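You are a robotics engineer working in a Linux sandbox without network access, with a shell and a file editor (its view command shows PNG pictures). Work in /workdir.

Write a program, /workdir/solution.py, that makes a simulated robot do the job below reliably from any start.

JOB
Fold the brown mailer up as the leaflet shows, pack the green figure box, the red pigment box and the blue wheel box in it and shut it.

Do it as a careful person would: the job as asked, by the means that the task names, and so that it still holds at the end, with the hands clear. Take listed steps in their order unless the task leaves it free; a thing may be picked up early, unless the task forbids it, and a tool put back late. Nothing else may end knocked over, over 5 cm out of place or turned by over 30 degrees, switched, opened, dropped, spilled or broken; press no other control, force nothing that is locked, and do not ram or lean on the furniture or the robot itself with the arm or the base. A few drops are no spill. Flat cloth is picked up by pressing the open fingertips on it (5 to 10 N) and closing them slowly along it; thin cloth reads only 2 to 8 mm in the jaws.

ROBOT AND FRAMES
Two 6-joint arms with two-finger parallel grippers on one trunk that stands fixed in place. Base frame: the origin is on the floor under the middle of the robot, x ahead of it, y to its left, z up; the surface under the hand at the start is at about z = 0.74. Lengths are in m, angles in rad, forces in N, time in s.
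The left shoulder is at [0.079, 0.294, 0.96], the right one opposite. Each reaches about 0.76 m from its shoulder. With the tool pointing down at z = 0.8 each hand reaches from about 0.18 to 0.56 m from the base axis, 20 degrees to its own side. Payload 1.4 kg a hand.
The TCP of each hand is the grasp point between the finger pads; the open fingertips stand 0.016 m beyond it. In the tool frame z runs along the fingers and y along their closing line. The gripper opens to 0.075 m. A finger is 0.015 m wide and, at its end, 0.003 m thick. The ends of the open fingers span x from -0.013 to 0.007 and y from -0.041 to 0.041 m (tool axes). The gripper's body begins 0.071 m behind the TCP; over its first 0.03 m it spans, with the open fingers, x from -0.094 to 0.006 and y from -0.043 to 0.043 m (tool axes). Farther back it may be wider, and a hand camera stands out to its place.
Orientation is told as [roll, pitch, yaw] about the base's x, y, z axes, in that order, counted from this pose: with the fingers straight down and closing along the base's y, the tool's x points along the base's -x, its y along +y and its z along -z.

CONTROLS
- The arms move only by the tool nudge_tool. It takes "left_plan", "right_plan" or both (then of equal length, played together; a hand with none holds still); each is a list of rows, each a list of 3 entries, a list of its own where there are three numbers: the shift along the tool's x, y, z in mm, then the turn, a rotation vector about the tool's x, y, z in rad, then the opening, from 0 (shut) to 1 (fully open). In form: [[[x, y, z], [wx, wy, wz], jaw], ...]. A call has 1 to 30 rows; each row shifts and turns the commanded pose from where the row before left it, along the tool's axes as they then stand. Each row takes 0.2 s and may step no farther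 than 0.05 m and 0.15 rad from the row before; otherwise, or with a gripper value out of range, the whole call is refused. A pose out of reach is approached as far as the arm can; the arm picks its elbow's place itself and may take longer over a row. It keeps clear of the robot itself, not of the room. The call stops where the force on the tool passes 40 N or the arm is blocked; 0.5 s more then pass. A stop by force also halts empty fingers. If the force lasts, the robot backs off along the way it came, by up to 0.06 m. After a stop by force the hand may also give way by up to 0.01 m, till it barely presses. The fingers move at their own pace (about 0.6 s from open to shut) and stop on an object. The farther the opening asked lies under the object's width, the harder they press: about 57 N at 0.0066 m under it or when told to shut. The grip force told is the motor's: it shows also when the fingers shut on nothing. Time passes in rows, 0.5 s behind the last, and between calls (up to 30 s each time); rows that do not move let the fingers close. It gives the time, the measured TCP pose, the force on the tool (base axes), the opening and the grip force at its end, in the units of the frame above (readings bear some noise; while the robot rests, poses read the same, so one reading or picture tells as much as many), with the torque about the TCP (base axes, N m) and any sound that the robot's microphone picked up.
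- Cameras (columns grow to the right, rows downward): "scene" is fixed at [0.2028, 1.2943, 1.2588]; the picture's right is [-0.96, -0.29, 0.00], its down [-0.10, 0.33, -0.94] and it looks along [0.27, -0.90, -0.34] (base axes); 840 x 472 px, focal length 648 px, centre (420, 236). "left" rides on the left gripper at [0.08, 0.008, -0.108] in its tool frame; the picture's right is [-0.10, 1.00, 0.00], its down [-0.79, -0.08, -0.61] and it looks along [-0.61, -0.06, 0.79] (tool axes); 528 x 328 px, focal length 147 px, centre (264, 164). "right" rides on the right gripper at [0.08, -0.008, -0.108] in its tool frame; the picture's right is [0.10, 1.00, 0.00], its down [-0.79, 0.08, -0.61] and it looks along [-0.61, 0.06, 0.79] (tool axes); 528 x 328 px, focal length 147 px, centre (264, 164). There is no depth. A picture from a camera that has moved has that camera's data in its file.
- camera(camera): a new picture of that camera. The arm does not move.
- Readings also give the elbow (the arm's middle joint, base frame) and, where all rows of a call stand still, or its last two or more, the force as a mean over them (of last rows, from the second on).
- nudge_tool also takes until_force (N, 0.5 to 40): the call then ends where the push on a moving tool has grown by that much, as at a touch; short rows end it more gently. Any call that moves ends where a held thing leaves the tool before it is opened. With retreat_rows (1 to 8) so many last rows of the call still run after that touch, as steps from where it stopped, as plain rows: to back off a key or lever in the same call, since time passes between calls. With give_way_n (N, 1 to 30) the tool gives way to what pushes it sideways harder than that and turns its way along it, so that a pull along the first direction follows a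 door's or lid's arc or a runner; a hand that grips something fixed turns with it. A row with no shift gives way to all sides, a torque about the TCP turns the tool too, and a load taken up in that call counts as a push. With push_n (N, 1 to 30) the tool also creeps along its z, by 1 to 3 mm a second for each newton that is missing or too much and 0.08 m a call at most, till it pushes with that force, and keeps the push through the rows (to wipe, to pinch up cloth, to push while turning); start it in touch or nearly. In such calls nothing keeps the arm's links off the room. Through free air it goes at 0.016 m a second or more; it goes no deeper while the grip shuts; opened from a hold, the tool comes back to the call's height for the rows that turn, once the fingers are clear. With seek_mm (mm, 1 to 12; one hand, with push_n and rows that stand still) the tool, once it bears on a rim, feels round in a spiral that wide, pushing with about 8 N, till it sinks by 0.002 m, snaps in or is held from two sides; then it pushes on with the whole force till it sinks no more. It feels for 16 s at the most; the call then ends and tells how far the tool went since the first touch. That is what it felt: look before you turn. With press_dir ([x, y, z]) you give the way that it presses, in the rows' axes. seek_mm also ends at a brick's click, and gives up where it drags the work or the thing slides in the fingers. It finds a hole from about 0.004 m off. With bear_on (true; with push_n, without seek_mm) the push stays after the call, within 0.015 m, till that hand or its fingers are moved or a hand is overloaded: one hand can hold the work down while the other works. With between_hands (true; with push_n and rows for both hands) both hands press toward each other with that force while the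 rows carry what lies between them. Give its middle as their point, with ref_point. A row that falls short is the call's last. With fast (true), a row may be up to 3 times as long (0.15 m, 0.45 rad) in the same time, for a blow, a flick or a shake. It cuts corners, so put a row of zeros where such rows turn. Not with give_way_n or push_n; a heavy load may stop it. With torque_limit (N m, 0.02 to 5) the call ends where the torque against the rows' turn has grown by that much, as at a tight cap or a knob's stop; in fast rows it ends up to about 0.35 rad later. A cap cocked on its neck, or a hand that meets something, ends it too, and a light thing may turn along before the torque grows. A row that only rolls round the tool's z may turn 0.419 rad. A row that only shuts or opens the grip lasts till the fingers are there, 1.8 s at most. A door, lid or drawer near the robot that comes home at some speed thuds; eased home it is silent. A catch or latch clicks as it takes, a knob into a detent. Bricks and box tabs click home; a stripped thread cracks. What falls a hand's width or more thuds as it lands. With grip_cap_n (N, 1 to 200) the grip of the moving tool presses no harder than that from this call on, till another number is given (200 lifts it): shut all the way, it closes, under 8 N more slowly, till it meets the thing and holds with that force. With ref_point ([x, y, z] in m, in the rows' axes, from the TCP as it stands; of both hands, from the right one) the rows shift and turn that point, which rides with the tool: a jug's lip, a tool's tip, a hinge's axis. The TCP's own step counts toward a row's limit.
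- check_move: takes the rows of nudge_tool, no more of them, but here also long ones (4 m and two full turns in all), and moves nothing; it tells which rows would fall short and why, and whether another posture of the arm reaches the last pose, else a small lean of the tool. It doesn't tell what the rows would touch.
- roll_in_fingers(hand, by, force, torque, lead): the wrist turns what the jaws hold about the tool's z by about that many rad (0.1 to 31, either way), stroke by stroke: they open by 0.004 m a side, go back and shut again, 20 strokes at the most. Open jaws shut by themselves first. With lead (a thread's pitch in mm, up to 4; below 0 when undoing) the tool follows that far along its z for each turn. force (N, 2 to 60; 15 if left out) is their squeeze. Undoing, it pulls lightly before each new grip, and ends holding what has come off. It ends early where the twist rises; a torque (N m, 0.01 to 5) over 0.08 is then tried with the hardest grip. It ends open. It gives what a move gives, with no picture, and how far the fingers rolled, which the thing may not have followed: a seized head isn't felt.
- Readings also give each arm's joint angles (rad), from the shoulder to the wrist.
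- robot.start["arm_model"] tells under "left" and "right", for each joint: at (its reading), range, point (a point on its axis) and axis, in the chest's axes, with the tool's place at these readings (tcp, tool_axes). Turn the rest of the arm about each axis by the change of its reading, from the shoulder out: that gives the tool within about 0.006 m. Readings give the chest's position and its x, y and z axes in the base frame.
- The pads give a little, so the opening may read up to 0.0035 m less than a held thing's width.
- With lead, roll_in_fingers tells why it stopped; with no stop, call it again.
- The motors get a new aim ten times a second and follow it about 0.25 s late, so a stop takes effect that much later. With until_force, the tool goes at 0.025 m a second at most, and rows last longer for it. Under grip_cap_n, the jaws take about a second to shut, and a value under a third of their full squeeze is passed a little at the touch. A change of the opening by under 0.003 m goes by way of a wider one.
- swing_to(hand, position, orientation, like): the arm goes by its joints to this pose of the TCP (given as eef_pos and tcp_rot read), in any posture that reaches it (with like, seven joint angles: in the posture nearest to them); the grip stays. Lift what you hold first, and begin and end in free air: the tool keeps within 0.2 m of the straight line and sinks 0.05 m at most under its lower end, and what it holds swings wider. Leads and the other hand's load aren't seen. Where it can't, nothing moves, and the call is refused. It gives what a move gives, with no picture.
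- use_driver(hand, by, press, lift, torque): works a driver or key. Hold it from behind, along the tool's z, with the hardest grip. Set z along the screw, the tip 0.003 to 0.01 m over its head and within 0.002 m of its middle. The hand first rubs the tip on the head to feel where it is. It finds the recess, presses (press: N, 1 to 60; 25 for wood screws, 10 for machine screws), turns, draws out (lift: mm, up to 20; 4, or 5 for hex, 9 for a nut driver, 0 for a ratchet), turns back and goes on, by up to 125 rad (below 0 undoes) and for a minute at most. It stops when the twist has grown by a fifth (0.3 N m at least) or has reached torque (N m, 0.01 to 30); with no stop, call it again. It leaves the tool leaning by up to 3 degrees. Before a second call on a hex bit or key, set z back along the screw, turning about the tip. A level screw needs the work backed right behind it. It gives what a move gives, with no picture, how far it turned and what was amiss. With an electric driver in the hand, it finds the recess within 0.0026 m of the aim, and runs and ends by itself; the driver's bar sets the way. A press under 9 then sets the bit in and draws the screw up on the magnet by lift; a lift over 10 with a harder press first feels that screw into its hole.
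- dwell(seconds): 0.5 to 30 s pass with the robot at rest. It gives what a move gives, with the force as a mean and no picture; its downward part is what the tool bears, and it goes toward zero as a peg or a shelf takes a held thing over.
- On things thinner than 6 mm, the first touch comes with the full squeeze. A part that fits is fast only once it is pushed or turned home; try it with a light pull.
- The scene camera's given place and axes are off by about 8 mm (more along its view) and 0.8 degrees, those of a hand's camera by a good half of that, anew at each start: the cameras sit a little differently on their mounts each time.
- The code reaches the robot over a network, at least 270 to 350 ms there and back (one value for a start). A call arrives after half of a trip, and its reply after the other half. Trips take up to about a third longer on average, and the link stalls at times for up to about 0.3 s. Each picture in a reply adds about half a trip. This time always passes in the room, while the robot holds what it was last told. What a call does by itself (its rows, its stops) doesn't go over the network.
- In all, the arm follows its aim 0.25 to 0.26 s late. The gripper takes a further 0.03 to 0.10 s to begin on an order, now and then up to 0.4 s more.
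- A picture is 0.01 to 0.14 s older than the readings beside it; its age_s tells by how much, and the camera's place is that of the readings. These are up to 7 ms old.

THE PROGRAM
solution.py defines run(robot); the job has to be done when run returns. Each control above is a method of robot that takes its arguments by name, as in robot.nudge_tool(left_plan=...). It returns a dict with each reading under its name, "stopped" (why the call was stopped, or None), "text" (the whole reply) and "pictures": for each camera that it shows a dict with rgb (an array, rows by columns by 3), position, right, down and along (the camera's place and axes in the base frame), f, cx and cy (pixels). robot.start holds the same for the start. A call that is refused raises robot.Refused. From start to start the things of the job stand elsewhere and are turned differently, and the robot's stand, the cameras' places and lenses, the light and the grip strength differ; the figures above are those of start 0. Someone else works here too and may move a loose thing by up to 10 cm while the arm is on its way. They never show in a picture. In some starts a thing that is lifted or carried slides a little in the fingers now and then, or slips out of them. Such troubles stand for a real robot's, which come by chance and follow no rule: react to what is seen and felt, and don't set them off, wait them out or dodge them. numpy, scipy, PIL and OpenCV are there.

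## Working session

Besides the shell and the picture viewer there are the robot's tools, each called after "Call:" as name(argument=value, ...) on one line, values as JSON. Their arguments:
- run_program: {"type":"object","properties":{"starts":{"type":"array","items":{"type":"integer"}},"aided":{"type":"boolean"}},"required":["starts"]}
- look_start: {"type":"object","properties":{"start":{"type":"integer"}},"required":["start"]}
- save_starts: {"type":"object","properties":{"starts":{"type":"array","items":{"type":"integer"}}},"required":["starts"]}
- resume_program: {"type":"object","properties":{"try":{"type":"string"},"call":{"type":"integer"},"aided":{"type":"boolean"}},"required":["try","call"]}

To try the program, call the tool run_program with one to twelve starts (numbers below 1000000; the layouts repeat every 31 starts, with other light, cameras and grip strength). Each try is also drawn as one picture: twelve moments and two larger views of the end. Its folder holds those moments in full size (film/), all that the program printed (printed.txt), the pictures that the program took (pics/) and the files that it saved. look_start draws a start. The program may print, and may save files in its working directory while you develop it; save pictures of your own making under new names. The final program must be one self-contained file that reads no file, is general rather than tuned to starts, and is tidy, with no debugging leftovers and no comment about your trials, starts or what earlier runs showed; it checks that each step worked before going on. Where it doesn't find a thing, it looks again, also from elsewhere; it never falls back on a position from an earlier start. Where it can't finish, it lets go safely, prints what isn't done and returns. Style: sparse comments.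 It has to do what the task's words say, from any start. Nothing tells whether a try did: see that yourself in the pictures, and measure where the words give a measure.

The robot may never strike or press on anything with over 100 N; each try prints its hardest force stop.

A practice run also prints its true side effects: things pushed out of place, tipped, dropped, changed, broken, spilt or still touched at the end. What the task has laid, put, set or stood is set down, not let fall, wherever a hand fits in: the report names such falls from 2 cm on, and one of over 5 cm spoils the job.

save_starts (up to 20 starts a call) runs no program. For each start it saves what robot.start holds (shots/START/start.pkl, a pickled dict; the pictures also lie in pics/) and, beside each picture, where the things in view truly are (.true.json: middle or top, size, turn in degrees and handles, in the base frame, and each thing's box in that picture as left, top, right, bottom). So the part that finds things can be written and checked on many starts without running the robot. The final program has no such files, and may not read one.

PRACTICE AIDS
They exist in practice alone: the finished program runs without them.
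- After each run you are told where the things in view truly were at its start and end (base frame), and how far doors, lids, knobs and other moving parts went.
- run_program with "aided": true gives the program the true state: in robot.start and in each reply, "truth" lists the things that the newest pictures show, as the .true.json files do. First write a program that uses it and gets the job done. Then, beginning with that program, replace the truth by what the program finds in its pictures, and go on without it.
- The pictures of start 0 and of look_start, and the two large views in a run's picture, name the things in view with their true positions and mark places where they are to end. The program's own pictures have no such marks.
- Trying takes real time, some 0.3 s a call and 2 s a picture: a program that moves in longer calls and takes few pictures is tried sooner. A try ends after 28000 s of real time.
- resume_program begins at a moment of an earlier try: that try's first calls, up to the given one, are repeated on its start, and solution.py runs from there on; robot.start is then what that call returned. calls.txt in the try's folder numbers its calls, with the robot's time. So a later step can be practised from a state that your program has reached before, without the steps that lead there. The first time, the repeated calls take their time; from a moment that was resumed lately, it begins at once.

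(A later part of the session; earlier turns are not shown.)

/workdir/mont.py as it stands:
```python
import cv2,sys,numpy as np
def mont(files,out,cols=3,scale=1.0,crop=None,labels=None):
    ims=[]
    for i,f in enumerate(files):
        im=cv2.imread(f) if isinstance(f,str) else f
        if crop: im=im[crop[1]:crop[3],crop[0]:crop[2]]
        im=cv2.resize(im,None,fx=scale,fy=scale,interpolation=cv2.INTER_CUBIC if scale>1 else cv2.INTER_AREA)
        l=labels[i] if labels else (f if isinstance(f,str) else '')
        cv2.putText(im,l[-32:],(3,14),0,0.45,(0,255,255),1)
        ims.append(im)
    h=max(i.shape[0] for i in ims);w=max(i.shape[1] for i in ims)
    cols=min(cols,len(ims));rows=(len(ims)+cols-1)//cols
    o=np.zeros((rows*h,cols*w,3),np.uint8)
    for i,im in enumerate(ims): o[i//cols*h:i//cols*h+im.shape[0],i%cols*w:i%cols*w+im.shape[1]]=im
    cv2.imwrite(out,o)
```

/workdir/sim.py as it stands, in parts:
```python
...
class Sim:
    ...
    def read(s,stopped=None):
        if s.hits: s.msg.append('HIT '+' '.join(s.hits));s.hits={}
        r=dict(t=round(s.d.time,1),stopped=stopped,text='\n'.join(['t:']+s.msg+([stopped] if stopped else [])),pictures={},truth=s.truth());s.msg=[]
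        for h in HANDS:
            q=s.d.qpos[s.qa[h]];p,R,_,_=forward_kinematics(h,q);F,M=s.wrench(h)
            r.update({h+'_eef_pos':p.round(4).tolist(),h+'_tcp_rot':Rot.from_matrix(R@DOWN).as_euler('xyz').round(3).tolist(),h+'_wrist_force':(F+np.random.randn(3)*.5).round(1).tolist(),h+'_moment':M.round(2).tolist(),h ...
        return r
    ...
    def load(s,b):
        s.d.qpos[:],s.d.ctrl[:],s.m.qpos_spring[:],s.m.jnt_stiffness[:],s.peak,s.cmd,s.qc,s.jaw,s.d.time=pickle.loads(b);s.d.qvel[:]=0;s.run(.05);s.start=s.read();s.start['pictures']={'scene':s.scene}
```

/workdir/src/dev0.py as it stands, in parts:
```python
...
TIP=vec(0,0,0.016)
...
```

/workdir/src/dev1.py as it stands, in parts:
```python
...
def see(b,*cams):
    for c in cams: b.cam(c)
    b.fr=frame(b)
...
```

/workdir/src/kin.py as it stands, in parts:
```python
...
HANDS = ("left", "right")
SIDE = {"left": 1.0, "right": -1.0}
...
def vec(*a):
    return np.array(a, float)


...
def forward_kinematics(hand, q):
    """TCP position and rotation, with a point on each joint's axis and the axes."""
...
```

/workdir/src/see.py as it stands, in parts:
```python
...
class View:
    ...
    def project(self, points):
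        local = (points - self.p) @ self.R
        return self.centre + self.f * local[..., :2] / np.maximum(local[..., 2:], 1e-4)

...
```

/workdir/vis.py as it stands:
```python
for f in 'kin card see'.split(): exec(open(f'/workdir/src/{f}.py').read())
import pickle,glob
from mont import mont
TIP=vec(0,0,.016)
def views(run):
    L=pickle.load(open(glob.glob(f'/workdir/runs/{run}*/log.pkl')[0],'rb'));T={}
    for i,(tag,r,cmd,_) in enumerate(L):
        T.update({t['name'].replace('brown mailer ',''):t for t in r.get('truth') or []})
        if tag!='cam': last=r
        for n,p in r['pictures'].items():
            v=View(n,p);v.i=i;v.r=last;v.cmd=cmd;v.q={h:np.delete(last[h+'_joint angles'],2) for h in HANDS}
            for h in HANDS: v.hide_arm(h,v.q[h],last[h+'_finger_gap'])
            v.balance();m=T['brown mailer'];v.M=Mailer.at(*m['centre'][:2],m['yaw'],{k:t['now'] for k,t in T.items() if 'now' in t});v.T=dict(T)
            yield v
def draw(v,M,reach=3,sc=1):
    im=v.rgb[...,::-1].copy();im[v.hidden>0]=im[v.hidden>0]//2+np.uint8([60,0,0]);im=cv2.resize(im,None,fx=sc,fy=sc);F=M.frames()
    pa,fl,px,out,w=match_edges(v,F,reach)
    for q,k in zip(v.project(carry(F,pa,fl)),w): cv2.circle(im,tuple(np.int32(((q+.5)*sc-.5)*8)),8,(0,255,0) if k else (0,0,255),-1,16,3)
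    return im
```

View /workdir/v/a.png

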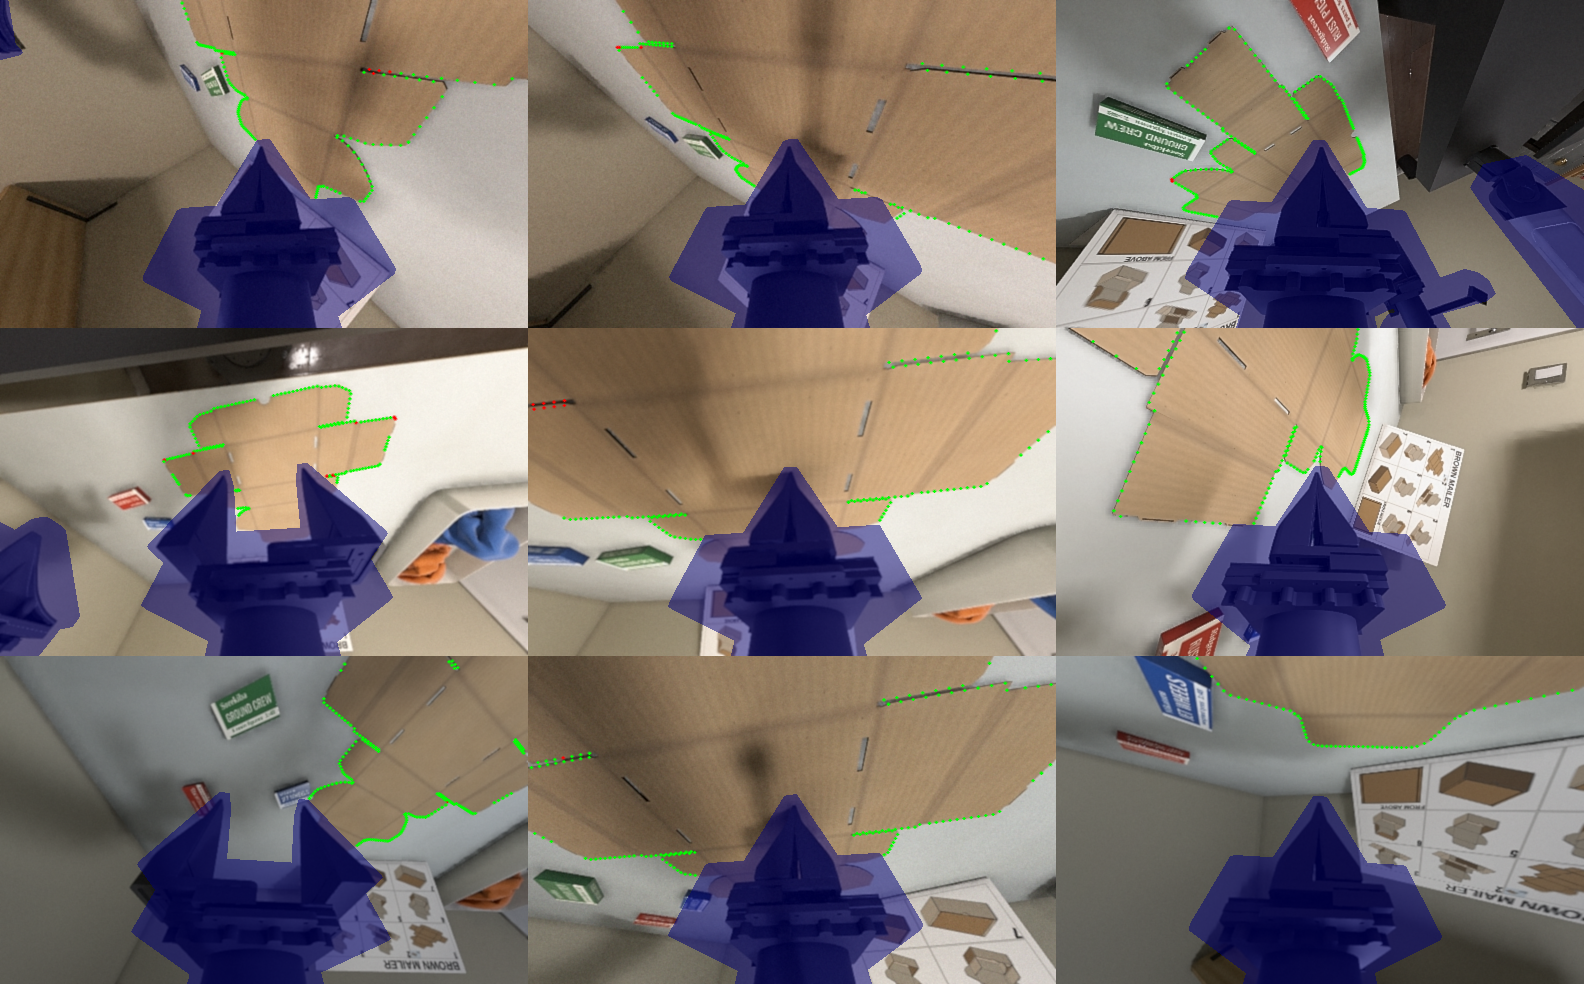

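```bash
cd /workdir && cat > /tmp/c2.py <<'E'
exec(open('/workdir/vis.py').read())
np.set_printoptions(suppress=True,linewidth=170,precision=1)
O=pickle.load(open('/tmp/cal.pkl','rb'))
def grav(h,q):
    p,R,P,A=forward_kinematics(h,q)
    ms=[(1.3,(P[1]+P[2])/2,2),(1.0,(P[2]+P[3])/2,3),(.45,P[4]+SIDE[h]*A[4]*.05,4),(.4,P[4],5),(.6,P[4]+R[:,2]*.075,6),(.08,p+R@vec(.06,0,-.11),6)]
    return sum(np.cross(A,c-P)@vec(0,0,-9.8*m)*(np.arange(6)<n) for m,c,n in ms)
for run in('032_start26','032_start13','032_start11'):
 for h in HANDS:
  D=[o for o in O if o['run']==run and o['h']==h][:23];D=[o for o in D if o['n']>60]
  X=np.array([o['x'] for o in D]);print(run,h,len(D),'raw mean',X.mean(0)*[1e3,1e3,1e3,57,57,57],'sd',X.std(0)*[1e3,1e3,1e3,57,57,57])
  for model in('o','og','ogs'):
    Js=[]
    for o in D:
        p,R,P,A=forward_kinematics(h,o['q']);Jq=np.vstack([np.cross(A,o['p0']-P).T,A.T]);Jm=np.kron(np.eye(2),R);g=grav(h,o['q'])
        Jb=np.zeros((6,4));Jb[0,0]=Jb[1,1]=Jb[5,2]=Jb[2,3]=1;Jb[:3,2]=np.cross([0,0,1],o['p0']-[*o['M'][:2],0])
        Js.append(np.hstack([Jq,Jm,Jb,Jq*g*('g' in model),Jq*np.tanh(g/.05)*('s' in model)]))
    sig=np.r_[[.04]*6,[.004]*3,[.01]*3,.0005,.0005,.005,.0003,[.003]*3,[.03]*3,[.01]*6]
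    Hs=[np.linalg.inv(np.linalg.inv(o['H']*4)+np.diag([.0005]*3+[.002]*3)**2) for o in D]
    th=np.linalg.solve(sum(J.T@H@J for J,H in zip(Js,Hs))+np.diag(sig**-2),sum(J.T@H@o['x'] for J,H,o in zip(Js,Hs,D)))
    E=np.array([o['x']-J@th for J,o in zip(Js,D)]);chi=np.median([e@H@e for e,H in zip(E,Hs)])
    print('  ',model,'chi',round(chi,1),'res',np.median(abs(E),0)*1.48*[1e3,1e3,1e3,57,57,57],'dq',th[:6]*57.3,'mount',th[6:9]*1e3,th[9:12]*57.3,*(['g',th[16:22]*1e3] if 'g' in model else []),*(['s',th[22:]*57.3] if 's' in model else []))
E
python /tmp/c2.py
```

```text
032_start26 left 22 raw mean [-7.7  4.3  4.3 -1.1 -0.5 -0. ] sd [2.  3.  1.4 0.4 0.2 0.5]
   o chi 8.8 res [1.5 1.8 1.2 0.2 0.2 0.3] dq [-0.4 -0.6  0.9 -1.2 -0.9  0.2] mount [ 3.6  2.  -8. ] [ 0.3  0.3 -0.1]
   og chi 7.5 res [1.2 1.9 1.  0.3 0.2 0.3] dq [-0.4 -1.5  0.8 -1.3 -0.9  0.3] mount [ 3.4  2.1 -7.8] [ 0.2  0.3 -0.1] g [ 0.   1.1  1.5  2.5 -0.8 15.8]
   ogs chi 7.1 res [1.2 2.  1.  0.3 0.2 0.3] dq [-0.4 -1.4  0.8 -1.2 -0.9  0.2] mount [ 3.4  2.1 -7.7] [ 0.2  0.2 -0.1] g [ 0.   1.1  1.4  2.7 -6.4 10.9] s [ 0.  -0.1  0.  -0.1  0.1  0.1]
032_start26 right 23 raw mean [ 4.2 -1.6 -4.2 -2.  -0.3  1.4] sd [3.5 3.7 2.2 0.9 0.6 0.5]
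   o chi 13.8 res [1.8 2.  2.  0.3 0.2 0.3] dq [-0.1  0.2 -0.1  0.8  0.5 -2.5] mount [-1.9 -1.6  4.3] [-0.1 -0.2 -0.1]
   og chi 10.2 res [1.4 2.  1.6 0.3 0.1 0.3] dq [-0.1  0.  -0.9  0.4  0.8 -2.6] mount [-1.8 -1.7  4. ] [-0.2 -0.  -0.1] g [  0.    0.5   1.9  10.3 -13.3 -42.7]
   ogs chi 10.4 res [1.5 2.  1.5 0.3 0.2 0.2] dq [-0.1  0.1 -0.8  0.3  0.8 -2.6] mount [-1.9 -1.6  3.9] [-0.2  0.  -0.1] g [  0.    0.4   2.   10.8 -15.1  -1.1] s [ 0.   0.  -0.1  0.   0.  -0.3]
032_start13 left 22 raw mean [-1.2  0.3  2.4  0.4  0.3  0.5] sd [1.9 1.7 1.2 0.3 0.2 0.3]
   o chi 8.9 res [1.6 1.  0.8 0.2 0.2 0.3] dq [-0.3 -0.2  0.2  0.3 -0.  -0.1] mount [-2.2 -1.2 -2.5] [-0.3  0.3  0.1]
   og chi 7.6 res [1.  1.2 1.2 0.3 0.2 0.3] dq [-0.3 -0.6 -0.2  0.1 -0.1 -0.1] mount [-2.2 -1.1 -1.8] [-0.3  0.2  0. ] g [ 0.   0.4  2.1  3.5  5.3 25. ]
   ogs chi 6.8 res [1.  1.2 1.2 0.2 0.2 0.3] dq [-0.3 -0.5 -0.2  0.2 -0.1 -0.1] mount [-2.2 -1.1 -1.7] [-0.3  0.2  0. ] g [ 0.   0.5  2.   3.9 -1.9 12. ] s [ 0.  -0.  -0.   0.   0.1  0.1]
032_start13 right 22 raw mean [ 0.8 -2.3  4.1  2.5  1.2 -0.4] sd [2.6 3.1 3.4 0.4 0.9 0.9]
   o chi 11.0 res [2.2 2.1 1.6 0.3 0.5 0.3] dq [-1.3 -0.1  0.4 -0.2 -2.6  1.3] mount [-0.8  2.2 -2.1] [-0.6 -0.   0. ]
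   og chi 8.0 res [1.9 2.  1.7 0.3 0.3 0.3] dq [-1.3 -0.7 -0.  -0.3 -2.4  1.5] mount [-0.9  1.9 -2.4] [-0.7 -0.1  0. ] g [ 0.   1.   1.9  3.9 -7.1 32.8]
   ogs chi 8.1 res [1.9 2.  1.6 0.3 0.3 0.3] dq [-1.3 -0.7  0.  -0.3 -2.4  1.5] mount [-0.8  1.9 -2.4] [-0.7 -0.1  0. ] g [ 0.   1.   1.9  3.7 -6.7 16.8] s [ 0.  -0.   0.  -0.  -0.   0.1]
032_start11 left 22 raw mean [-0.7  4.   0.1  2.1  2.  -1.9] sd [2.6 2.3 2.3 1.  1.1 0.4]
   o chi 13.4 res [1.5 1.5 1.  0.4 0.2 0.2] dq [-0.7  0.  -0.1  2.1 -0.1 -2.6] mount [ 1.9 -3.3  1.1] [-0.1  0.7  0.3]
   og chi 7.2 res [1.4 1.6 1.1 0.4 0.2 0.3] dq [-0.6  0.5 -1.1  1.9 -0.2 -2.7] mount [ 2.  -3.   1.7] [-0.2  0.6  0.3] g [  0.   -0.6   2.3   7.3  -2.4 -17. ]
   ogs chi 6.7 res [1.4 1.7 1.2 0.3 0.2 0.2] dq [-0.6  0.5 -1.   1.8 -0.2 -2.7] mount [ 1.7 -3.   2. ] [-0.2  0.6  0.3] g [  0.   -0.5   2.2   8.  -16.5   6.8] s [ 0.   0.  -0.1  0.1  0.2 -0.1]
032_start11 right 22 raw mean [ 0.8  8.   0.8  0.5 -1.6 -1.3] sd [2.9 2.1 2.9 1.  0.7 0.3]
   o chi 6.1 res [0.8 1.1 1.3 0.2 0.2 0.3] dq [ 0.9 -0.3  0.2 -1.8  1.3  1.7] mount [-2.3  1.8  1.2] [0.2 0.1 0.1]
   og chi 4.7 res [0.6 0.4 1.  0.1 0.1 0.3] dq [ 0.9 -1.2  0.3 -1.9  1.3  1.8] mount [-2.5  1.5  1.9] [0.2 0.1 0.1] g [0.  0.9 1.1 2.8 6.5 6.7]
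   ogs chi 4.6 res [0.6 0.4 1.  0.1 0.1 0.3] dq [ 0.9 -1.1  0.3 -1.8  1.3  1.8] mount [-2.5  1.5  1.9] [0.2 0.1 0.1] g [0.  0.9 1.1 2.8 9.2 5.1] s [ 0.  -0.1  0.  -0.1 -0.   0. ]
```

```bash
cd /workdir && cat > /tmp/c3.py <<'E'
src=open('/tmp/c2.py').read();exec(src[:src.index('for run in')])
res={}
for run in('032_start26','032_start13','032_start11'):
 for h in HANDS:
  D=[o for o in O if o['run']==run and o['h']==h]
  for a,o in zip(D[:1]+D,D): o['dir']=np.tanh((o['q']-a['q'])/.03)
  D=[o for o in D[:23] if o['n']>60];qm=np.mean([o['q'] for o in D],0)
  for model in('o','og','ogb','ogq','ogbq','obq'):
    Js=[]
    for o in D:
        p,R,P,A=forward_kinematics(h,o['q']);Jq=np.vstack([np.cross(A,o['p0']-P).T,A.T]);Jm=np.kron(np.eye(2),R);g=grav(h,o['q']);o['lev']=p+R@TIP-o['p0']
        Jb=np.zeros((6,4));Jb[0,0]=Jb[1,1]=Jb[5,2]=Jb[2,3]=1;Jb[:3,2]=np.cross([0,0,1],o['p0']-[*o['M'][:2],0])
        Js.append(np.hstack([Jq,Jm,Jb,Jq*g*('g' in model),Jq*o['dir']*('b' in model),Jq*(o['q']-qm)*('q' in model)]))
    sig=np.r_[[.04]*6,[.004]*3,[.01]*3,.0005,.0005,.005,.0003,[.003]*3,[.01]*3,[.005]*6,[.02]*6]
    Hs=[np.linalg.inv(np.linalg.inv(o['H']*4)+np.diag([.0005]*3+[.002]*3)**2) for o in D]
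    th=np.linalg.solve(sum(J.T@H@J for J,H in zip(Js,Hs))+np.diag(sig**-2),sum(J.T@H@o['x'] for J,H,o in zip(Js,Hs,D)))
    E=np.array([o['x']-J@th for J,o in zip(Js,D)]);chi=np.median([e@H@e for e,H in zip(E,Hs)]);Tp=np.array([e[:3]+np.cross(e[3:],o['lev']) for e,o in zip(E,D)])
    res.setdefault(model,[]).append([chi,*np.median(abs(Tp),0)*1480])
    if model=='ogbq': print(run,h,'g',th[16:22]*1e3,'b',th[22:28]*1e3,'q',th[28:]*1e3)
for k,v in res.items(): print(k,np.mean(v,0))
E
python /tmp/c3.py
```

```text
032_start26 left g [ 0.  -2.1  1.   7.4  0.2 -3.6] b [-2.3 -1.1 -0.1 -0.5 -0.9 -0.9] q [-2.2 17.  -6.3  3.   1.2 -0.7]
032_start26 right g [  0.    2.9   1.4   7.8  -1.4 -13.8] b [-2.8  2.3  0.8 -0.2 -0.1 -1.9] q [ -6.7 -19.5   2.   -2.2   1.2   1.2]
032_start13 left g [ 0.  -2.1  1.5  6.8  2.1 -2.3] b [-2.2  0.1  1.1 -0.2 -1.2 -0.2] q [-6.9 11.6 -4.7  3.7 -0.9 -1.7]
032_start13 right g [ 0.  -0.   1.9  3.7  6.3  2.3] b [-2.3 -0.1 -0.9 -0.1  0.  -1.3] q [-0.1 -0.7 -6.4 -5.3  5.3 -1.7]
032_start11 left g [  0.   -1.3   1.3   7.6  -1.9 -10.7] b [-2.1 -0.3  0.8 -0.8 -1.6  1. ] q [-15.9  -2.5  -3.1   3.5   0.4  -0.4]
032_start11 right g [0.  0.7 0.4 6.  6.9 0.6] b [-2.2  0.5 -0.3 -0.6 -0.6 -1.1] q [ 4.2 -1.  -2.4  0.3  0.6 -0.9]
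o [10.3  1.4  1.6  1.2]
og [7.7 1.1 1.6 1.1]
ogb [5.7 0.9 1.  1.1]
ogq [6.8 1.  1.2 1. ]
ogbq [5.3 0.9 1.1 1. ]
obq [5.8 1.1 1.  1.1]
```

```bash
cd /workdir
cat > /tmp/c4.py <<'E'
src=open('/tmp/c2.py').read();exec(src[:src.index('for run in')])
G=np.array([0,.7,1.8,6,0,0])*1e-3;ims=[]
for run in('032_start26','032_start13','032_start11'):
 V={(v.i,v.name):v for v in views(run)}
 for h in HANDS:
    D0=[o for o in O if o['run']==run and o['h']==h]
    for o in D0:
        p,R,P,A=forward_kinematics(h,o['q']);Jq=np.vstack([np.cross(A,o['p0']-P).T,A.T]);Jm=np.kron(np.eye(2),R);o['g']=G*grav(h,o['q'])
        Jb=np.zeros((6,3));Jb[0,0]=Jb[1,1]=Jb[5,2]=1;Jb[:3,2]=np.cross([0,0,1],o['p0']-[*o['M'][:2],0]);o['J']=np.hstack([Jq,Jm,Jb]);o['y']=o['x']-Jq@o['g']
    D=[o for o in D0[:23] if o['n']>60];sig=np.r_[[.012]*3,[.03]*3,[.004]*3,[.007]*3,.0005,.0005,.005]
    Hs=[np.linalg.inv(np.linalg.inv(o['H']*4)+np.diag([.001]*3+[.003]*3)**2) for o in D]
    C=np.linalg.inv(sum(o['J'].T@H@o['J'] for o,H in zip(D,Hs))+np.diag(sig**-2));th=C@sum(o['J'].T@H@o['y'] for H,o in zip(Hs,D))
    Z=[]
    for k,o in enumerate(D0[23:]):
        p,R,_,_=forward_kinematics(h,o['q']+th[:6]+o['g']);t=p+R@TIP;e=o['y']-o['J']@th
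        if k%3: Z.append([(t[2]-.743)*1e3,(t+e[:3]+np.cross(e[3:],t-o['p0']))[2]*1e3-743,o['F'][2]])
    print(run,h,'sd mount',np.sqrt(np.diag(C))[6:9]*1e3,*np.array(Z).T,sep='\n  ' if 0 else ' ')
    for o in (D0[0],[o for o in D0 if o['gap']<.002][1]):
        v=V[o['i'],h];p,R,_,_=forward_kinematics(h,o['q']);v.p=o['p0']+R@th[6:9];v.R=Rot.from_rotvec(R@th[9:12]).as_matrix()@o['R0']
        im=cv2.resize(v.rgb[130:190,210:320,::-1],None,fx=4,fy=4,interpolation=cv2.INTER_CUBIC)
        for s in(1,-1):
            for x in((6,0,16),(-5,0,16),(6,0,-9)): cv2.circle(im,tuple(np.int32((v.project(p+R@(vec(*x)/1e3+[0,o['gap']/2*s,0]))-[209.5,129.5])*4)),2,(0,0,255),-1)
        ims.append(im)
mont(ims,'/workdir/v/a.png',4)
E
python /tmp/c4.py
```

```text
032_start26 left sd mount [0.5 0.9 0.5] [ 0.3 -0.5  1.6 -0.5  2.1  1.5  3.1  2.1  3.   1.3] [-0.3 -0.2  0.4 -0.7  1.9  2.   3.1  3.4  3.9  2.9] [ 9.2 16.2  8.  15.9  9.8 16.2 18.1 26.5 17.5 26.9]
032_start26 right sd mount [0.4 0.9 0.5] [-1.  -2.3 -0.2 -1.9  0.4 -1.3  2.2  0.7  1.4 -0.3] [1.6 1.5 4.4 4.  3.5 3.6 5.5 6.  3.9 3.7] [10.3 15.4 11.9 18.9  7.  12.7 15.5 22.1 12.8 21.5]
032_start13 left sd mount [0.5 0.9 0.5] [1.3 0.3 1.9 0.7 3.3 2.  4.6 0.2 3.  2. ] [1.2 0.9 1.6 1.3 3.6 3.5 5.2 5.2 3.8 3.6] [10.1 16.9 12.8 20.5  9.1 15.7 24.2 29.5 21.3 26.9]
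032_start13 right sd mount [0.4 0.9 0.5] [-0.3 -0.7  0.1 -0.9  2.2  0.9  3.  -0.9  2.4  1.2] [-0.2  0.2  2.8  3.   1.9  1.6  1.6  2.   3.6  3.3] [ 9.7 15.8  7.6 15.9 10.  17.2 22.6 29.3 18.5 27.1]
032_start11 left sd mount [0.5 0.9 0.5] [ 1.5  0.7  1.8  0.7  3.1  1.7  8.5  8.3  1.6 -1. ] [3.4 2.9 3.6 3.5 4.9 4.5 7.3 7.4 5.9 5.5] [ 9.8 17.  10.  17.6 11.8 16.8  0.3  1.2 31.4 36.2]
032_start11 right sd mount [0.4 0.9 0.5]
```

View /workdir/v/a.png

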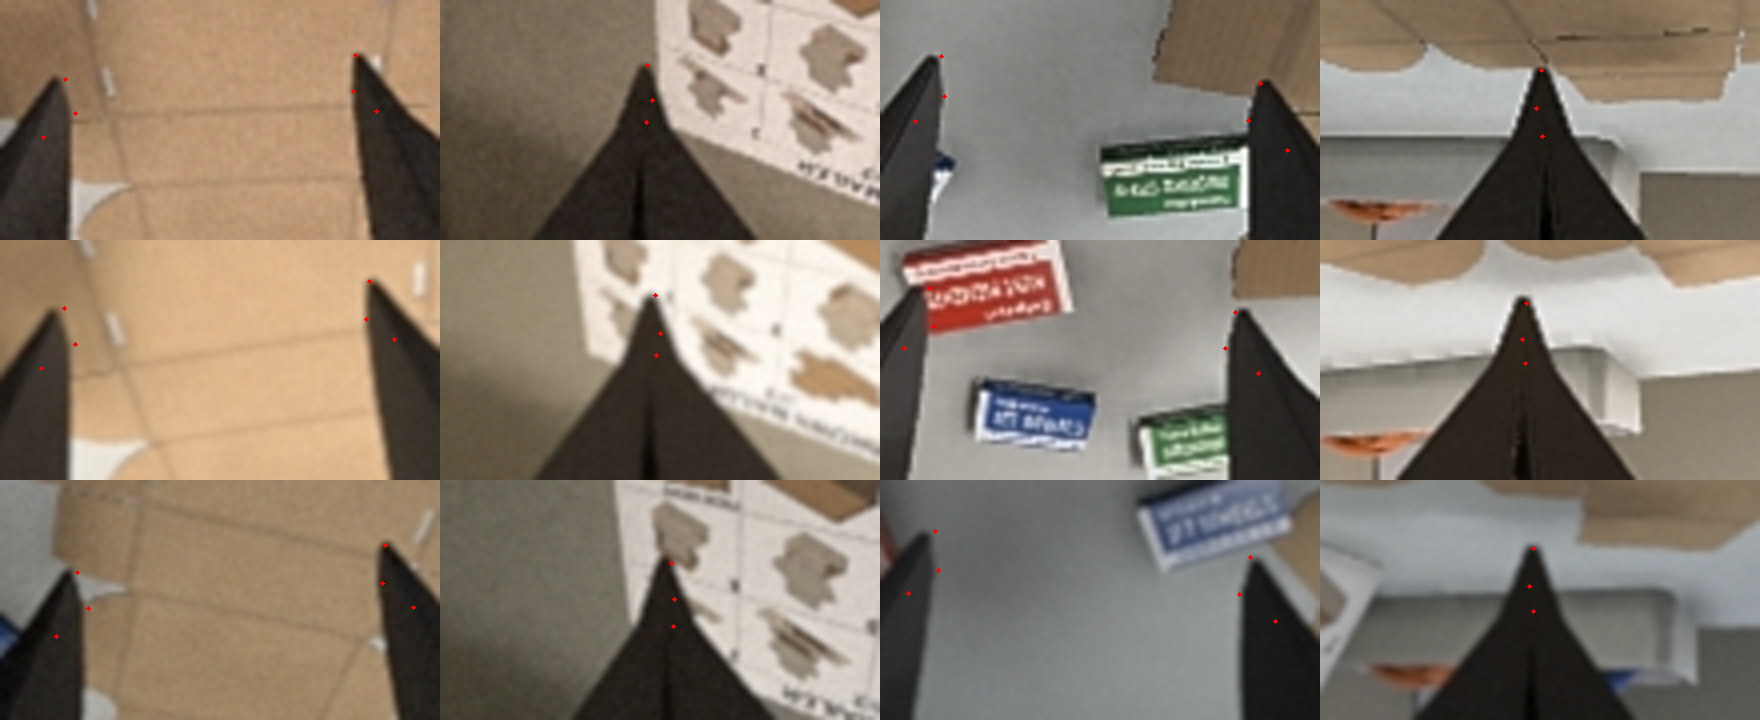

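```bash
cd /workdir && wc -l src/*.py *.py exp/*.py | tail -60
```

```text
   76 src/card.py
   24 src/clear.py
  107 src/dev0.py
   56 src/dev1.py
   12 src/dev2.py
   62 src/kin.py
  164 src/see.py
   25 src/steps.py
   24 chk.py
    1 design.py
   28 dry.py
   10 last.py
    5 law.py
   15 mont.py
  161 sim.py
  375 solution.py
   16 top.py
   19 vis.py
   17 exp/cal.py
    9 exp/e1.py
   15 exp/e10.py
   13 exp/e11.py
    3 exp/e12.py
   20 exp/e2.py
   20 exp/e3.py
   43 exp/e4.py
   42 exp/e5.py
   38 exp/e6.py
   26 exp/e7.py
   16 exp/e8.py
    8 exp/e9.py
    2 exp/x.py
 1452 total
```

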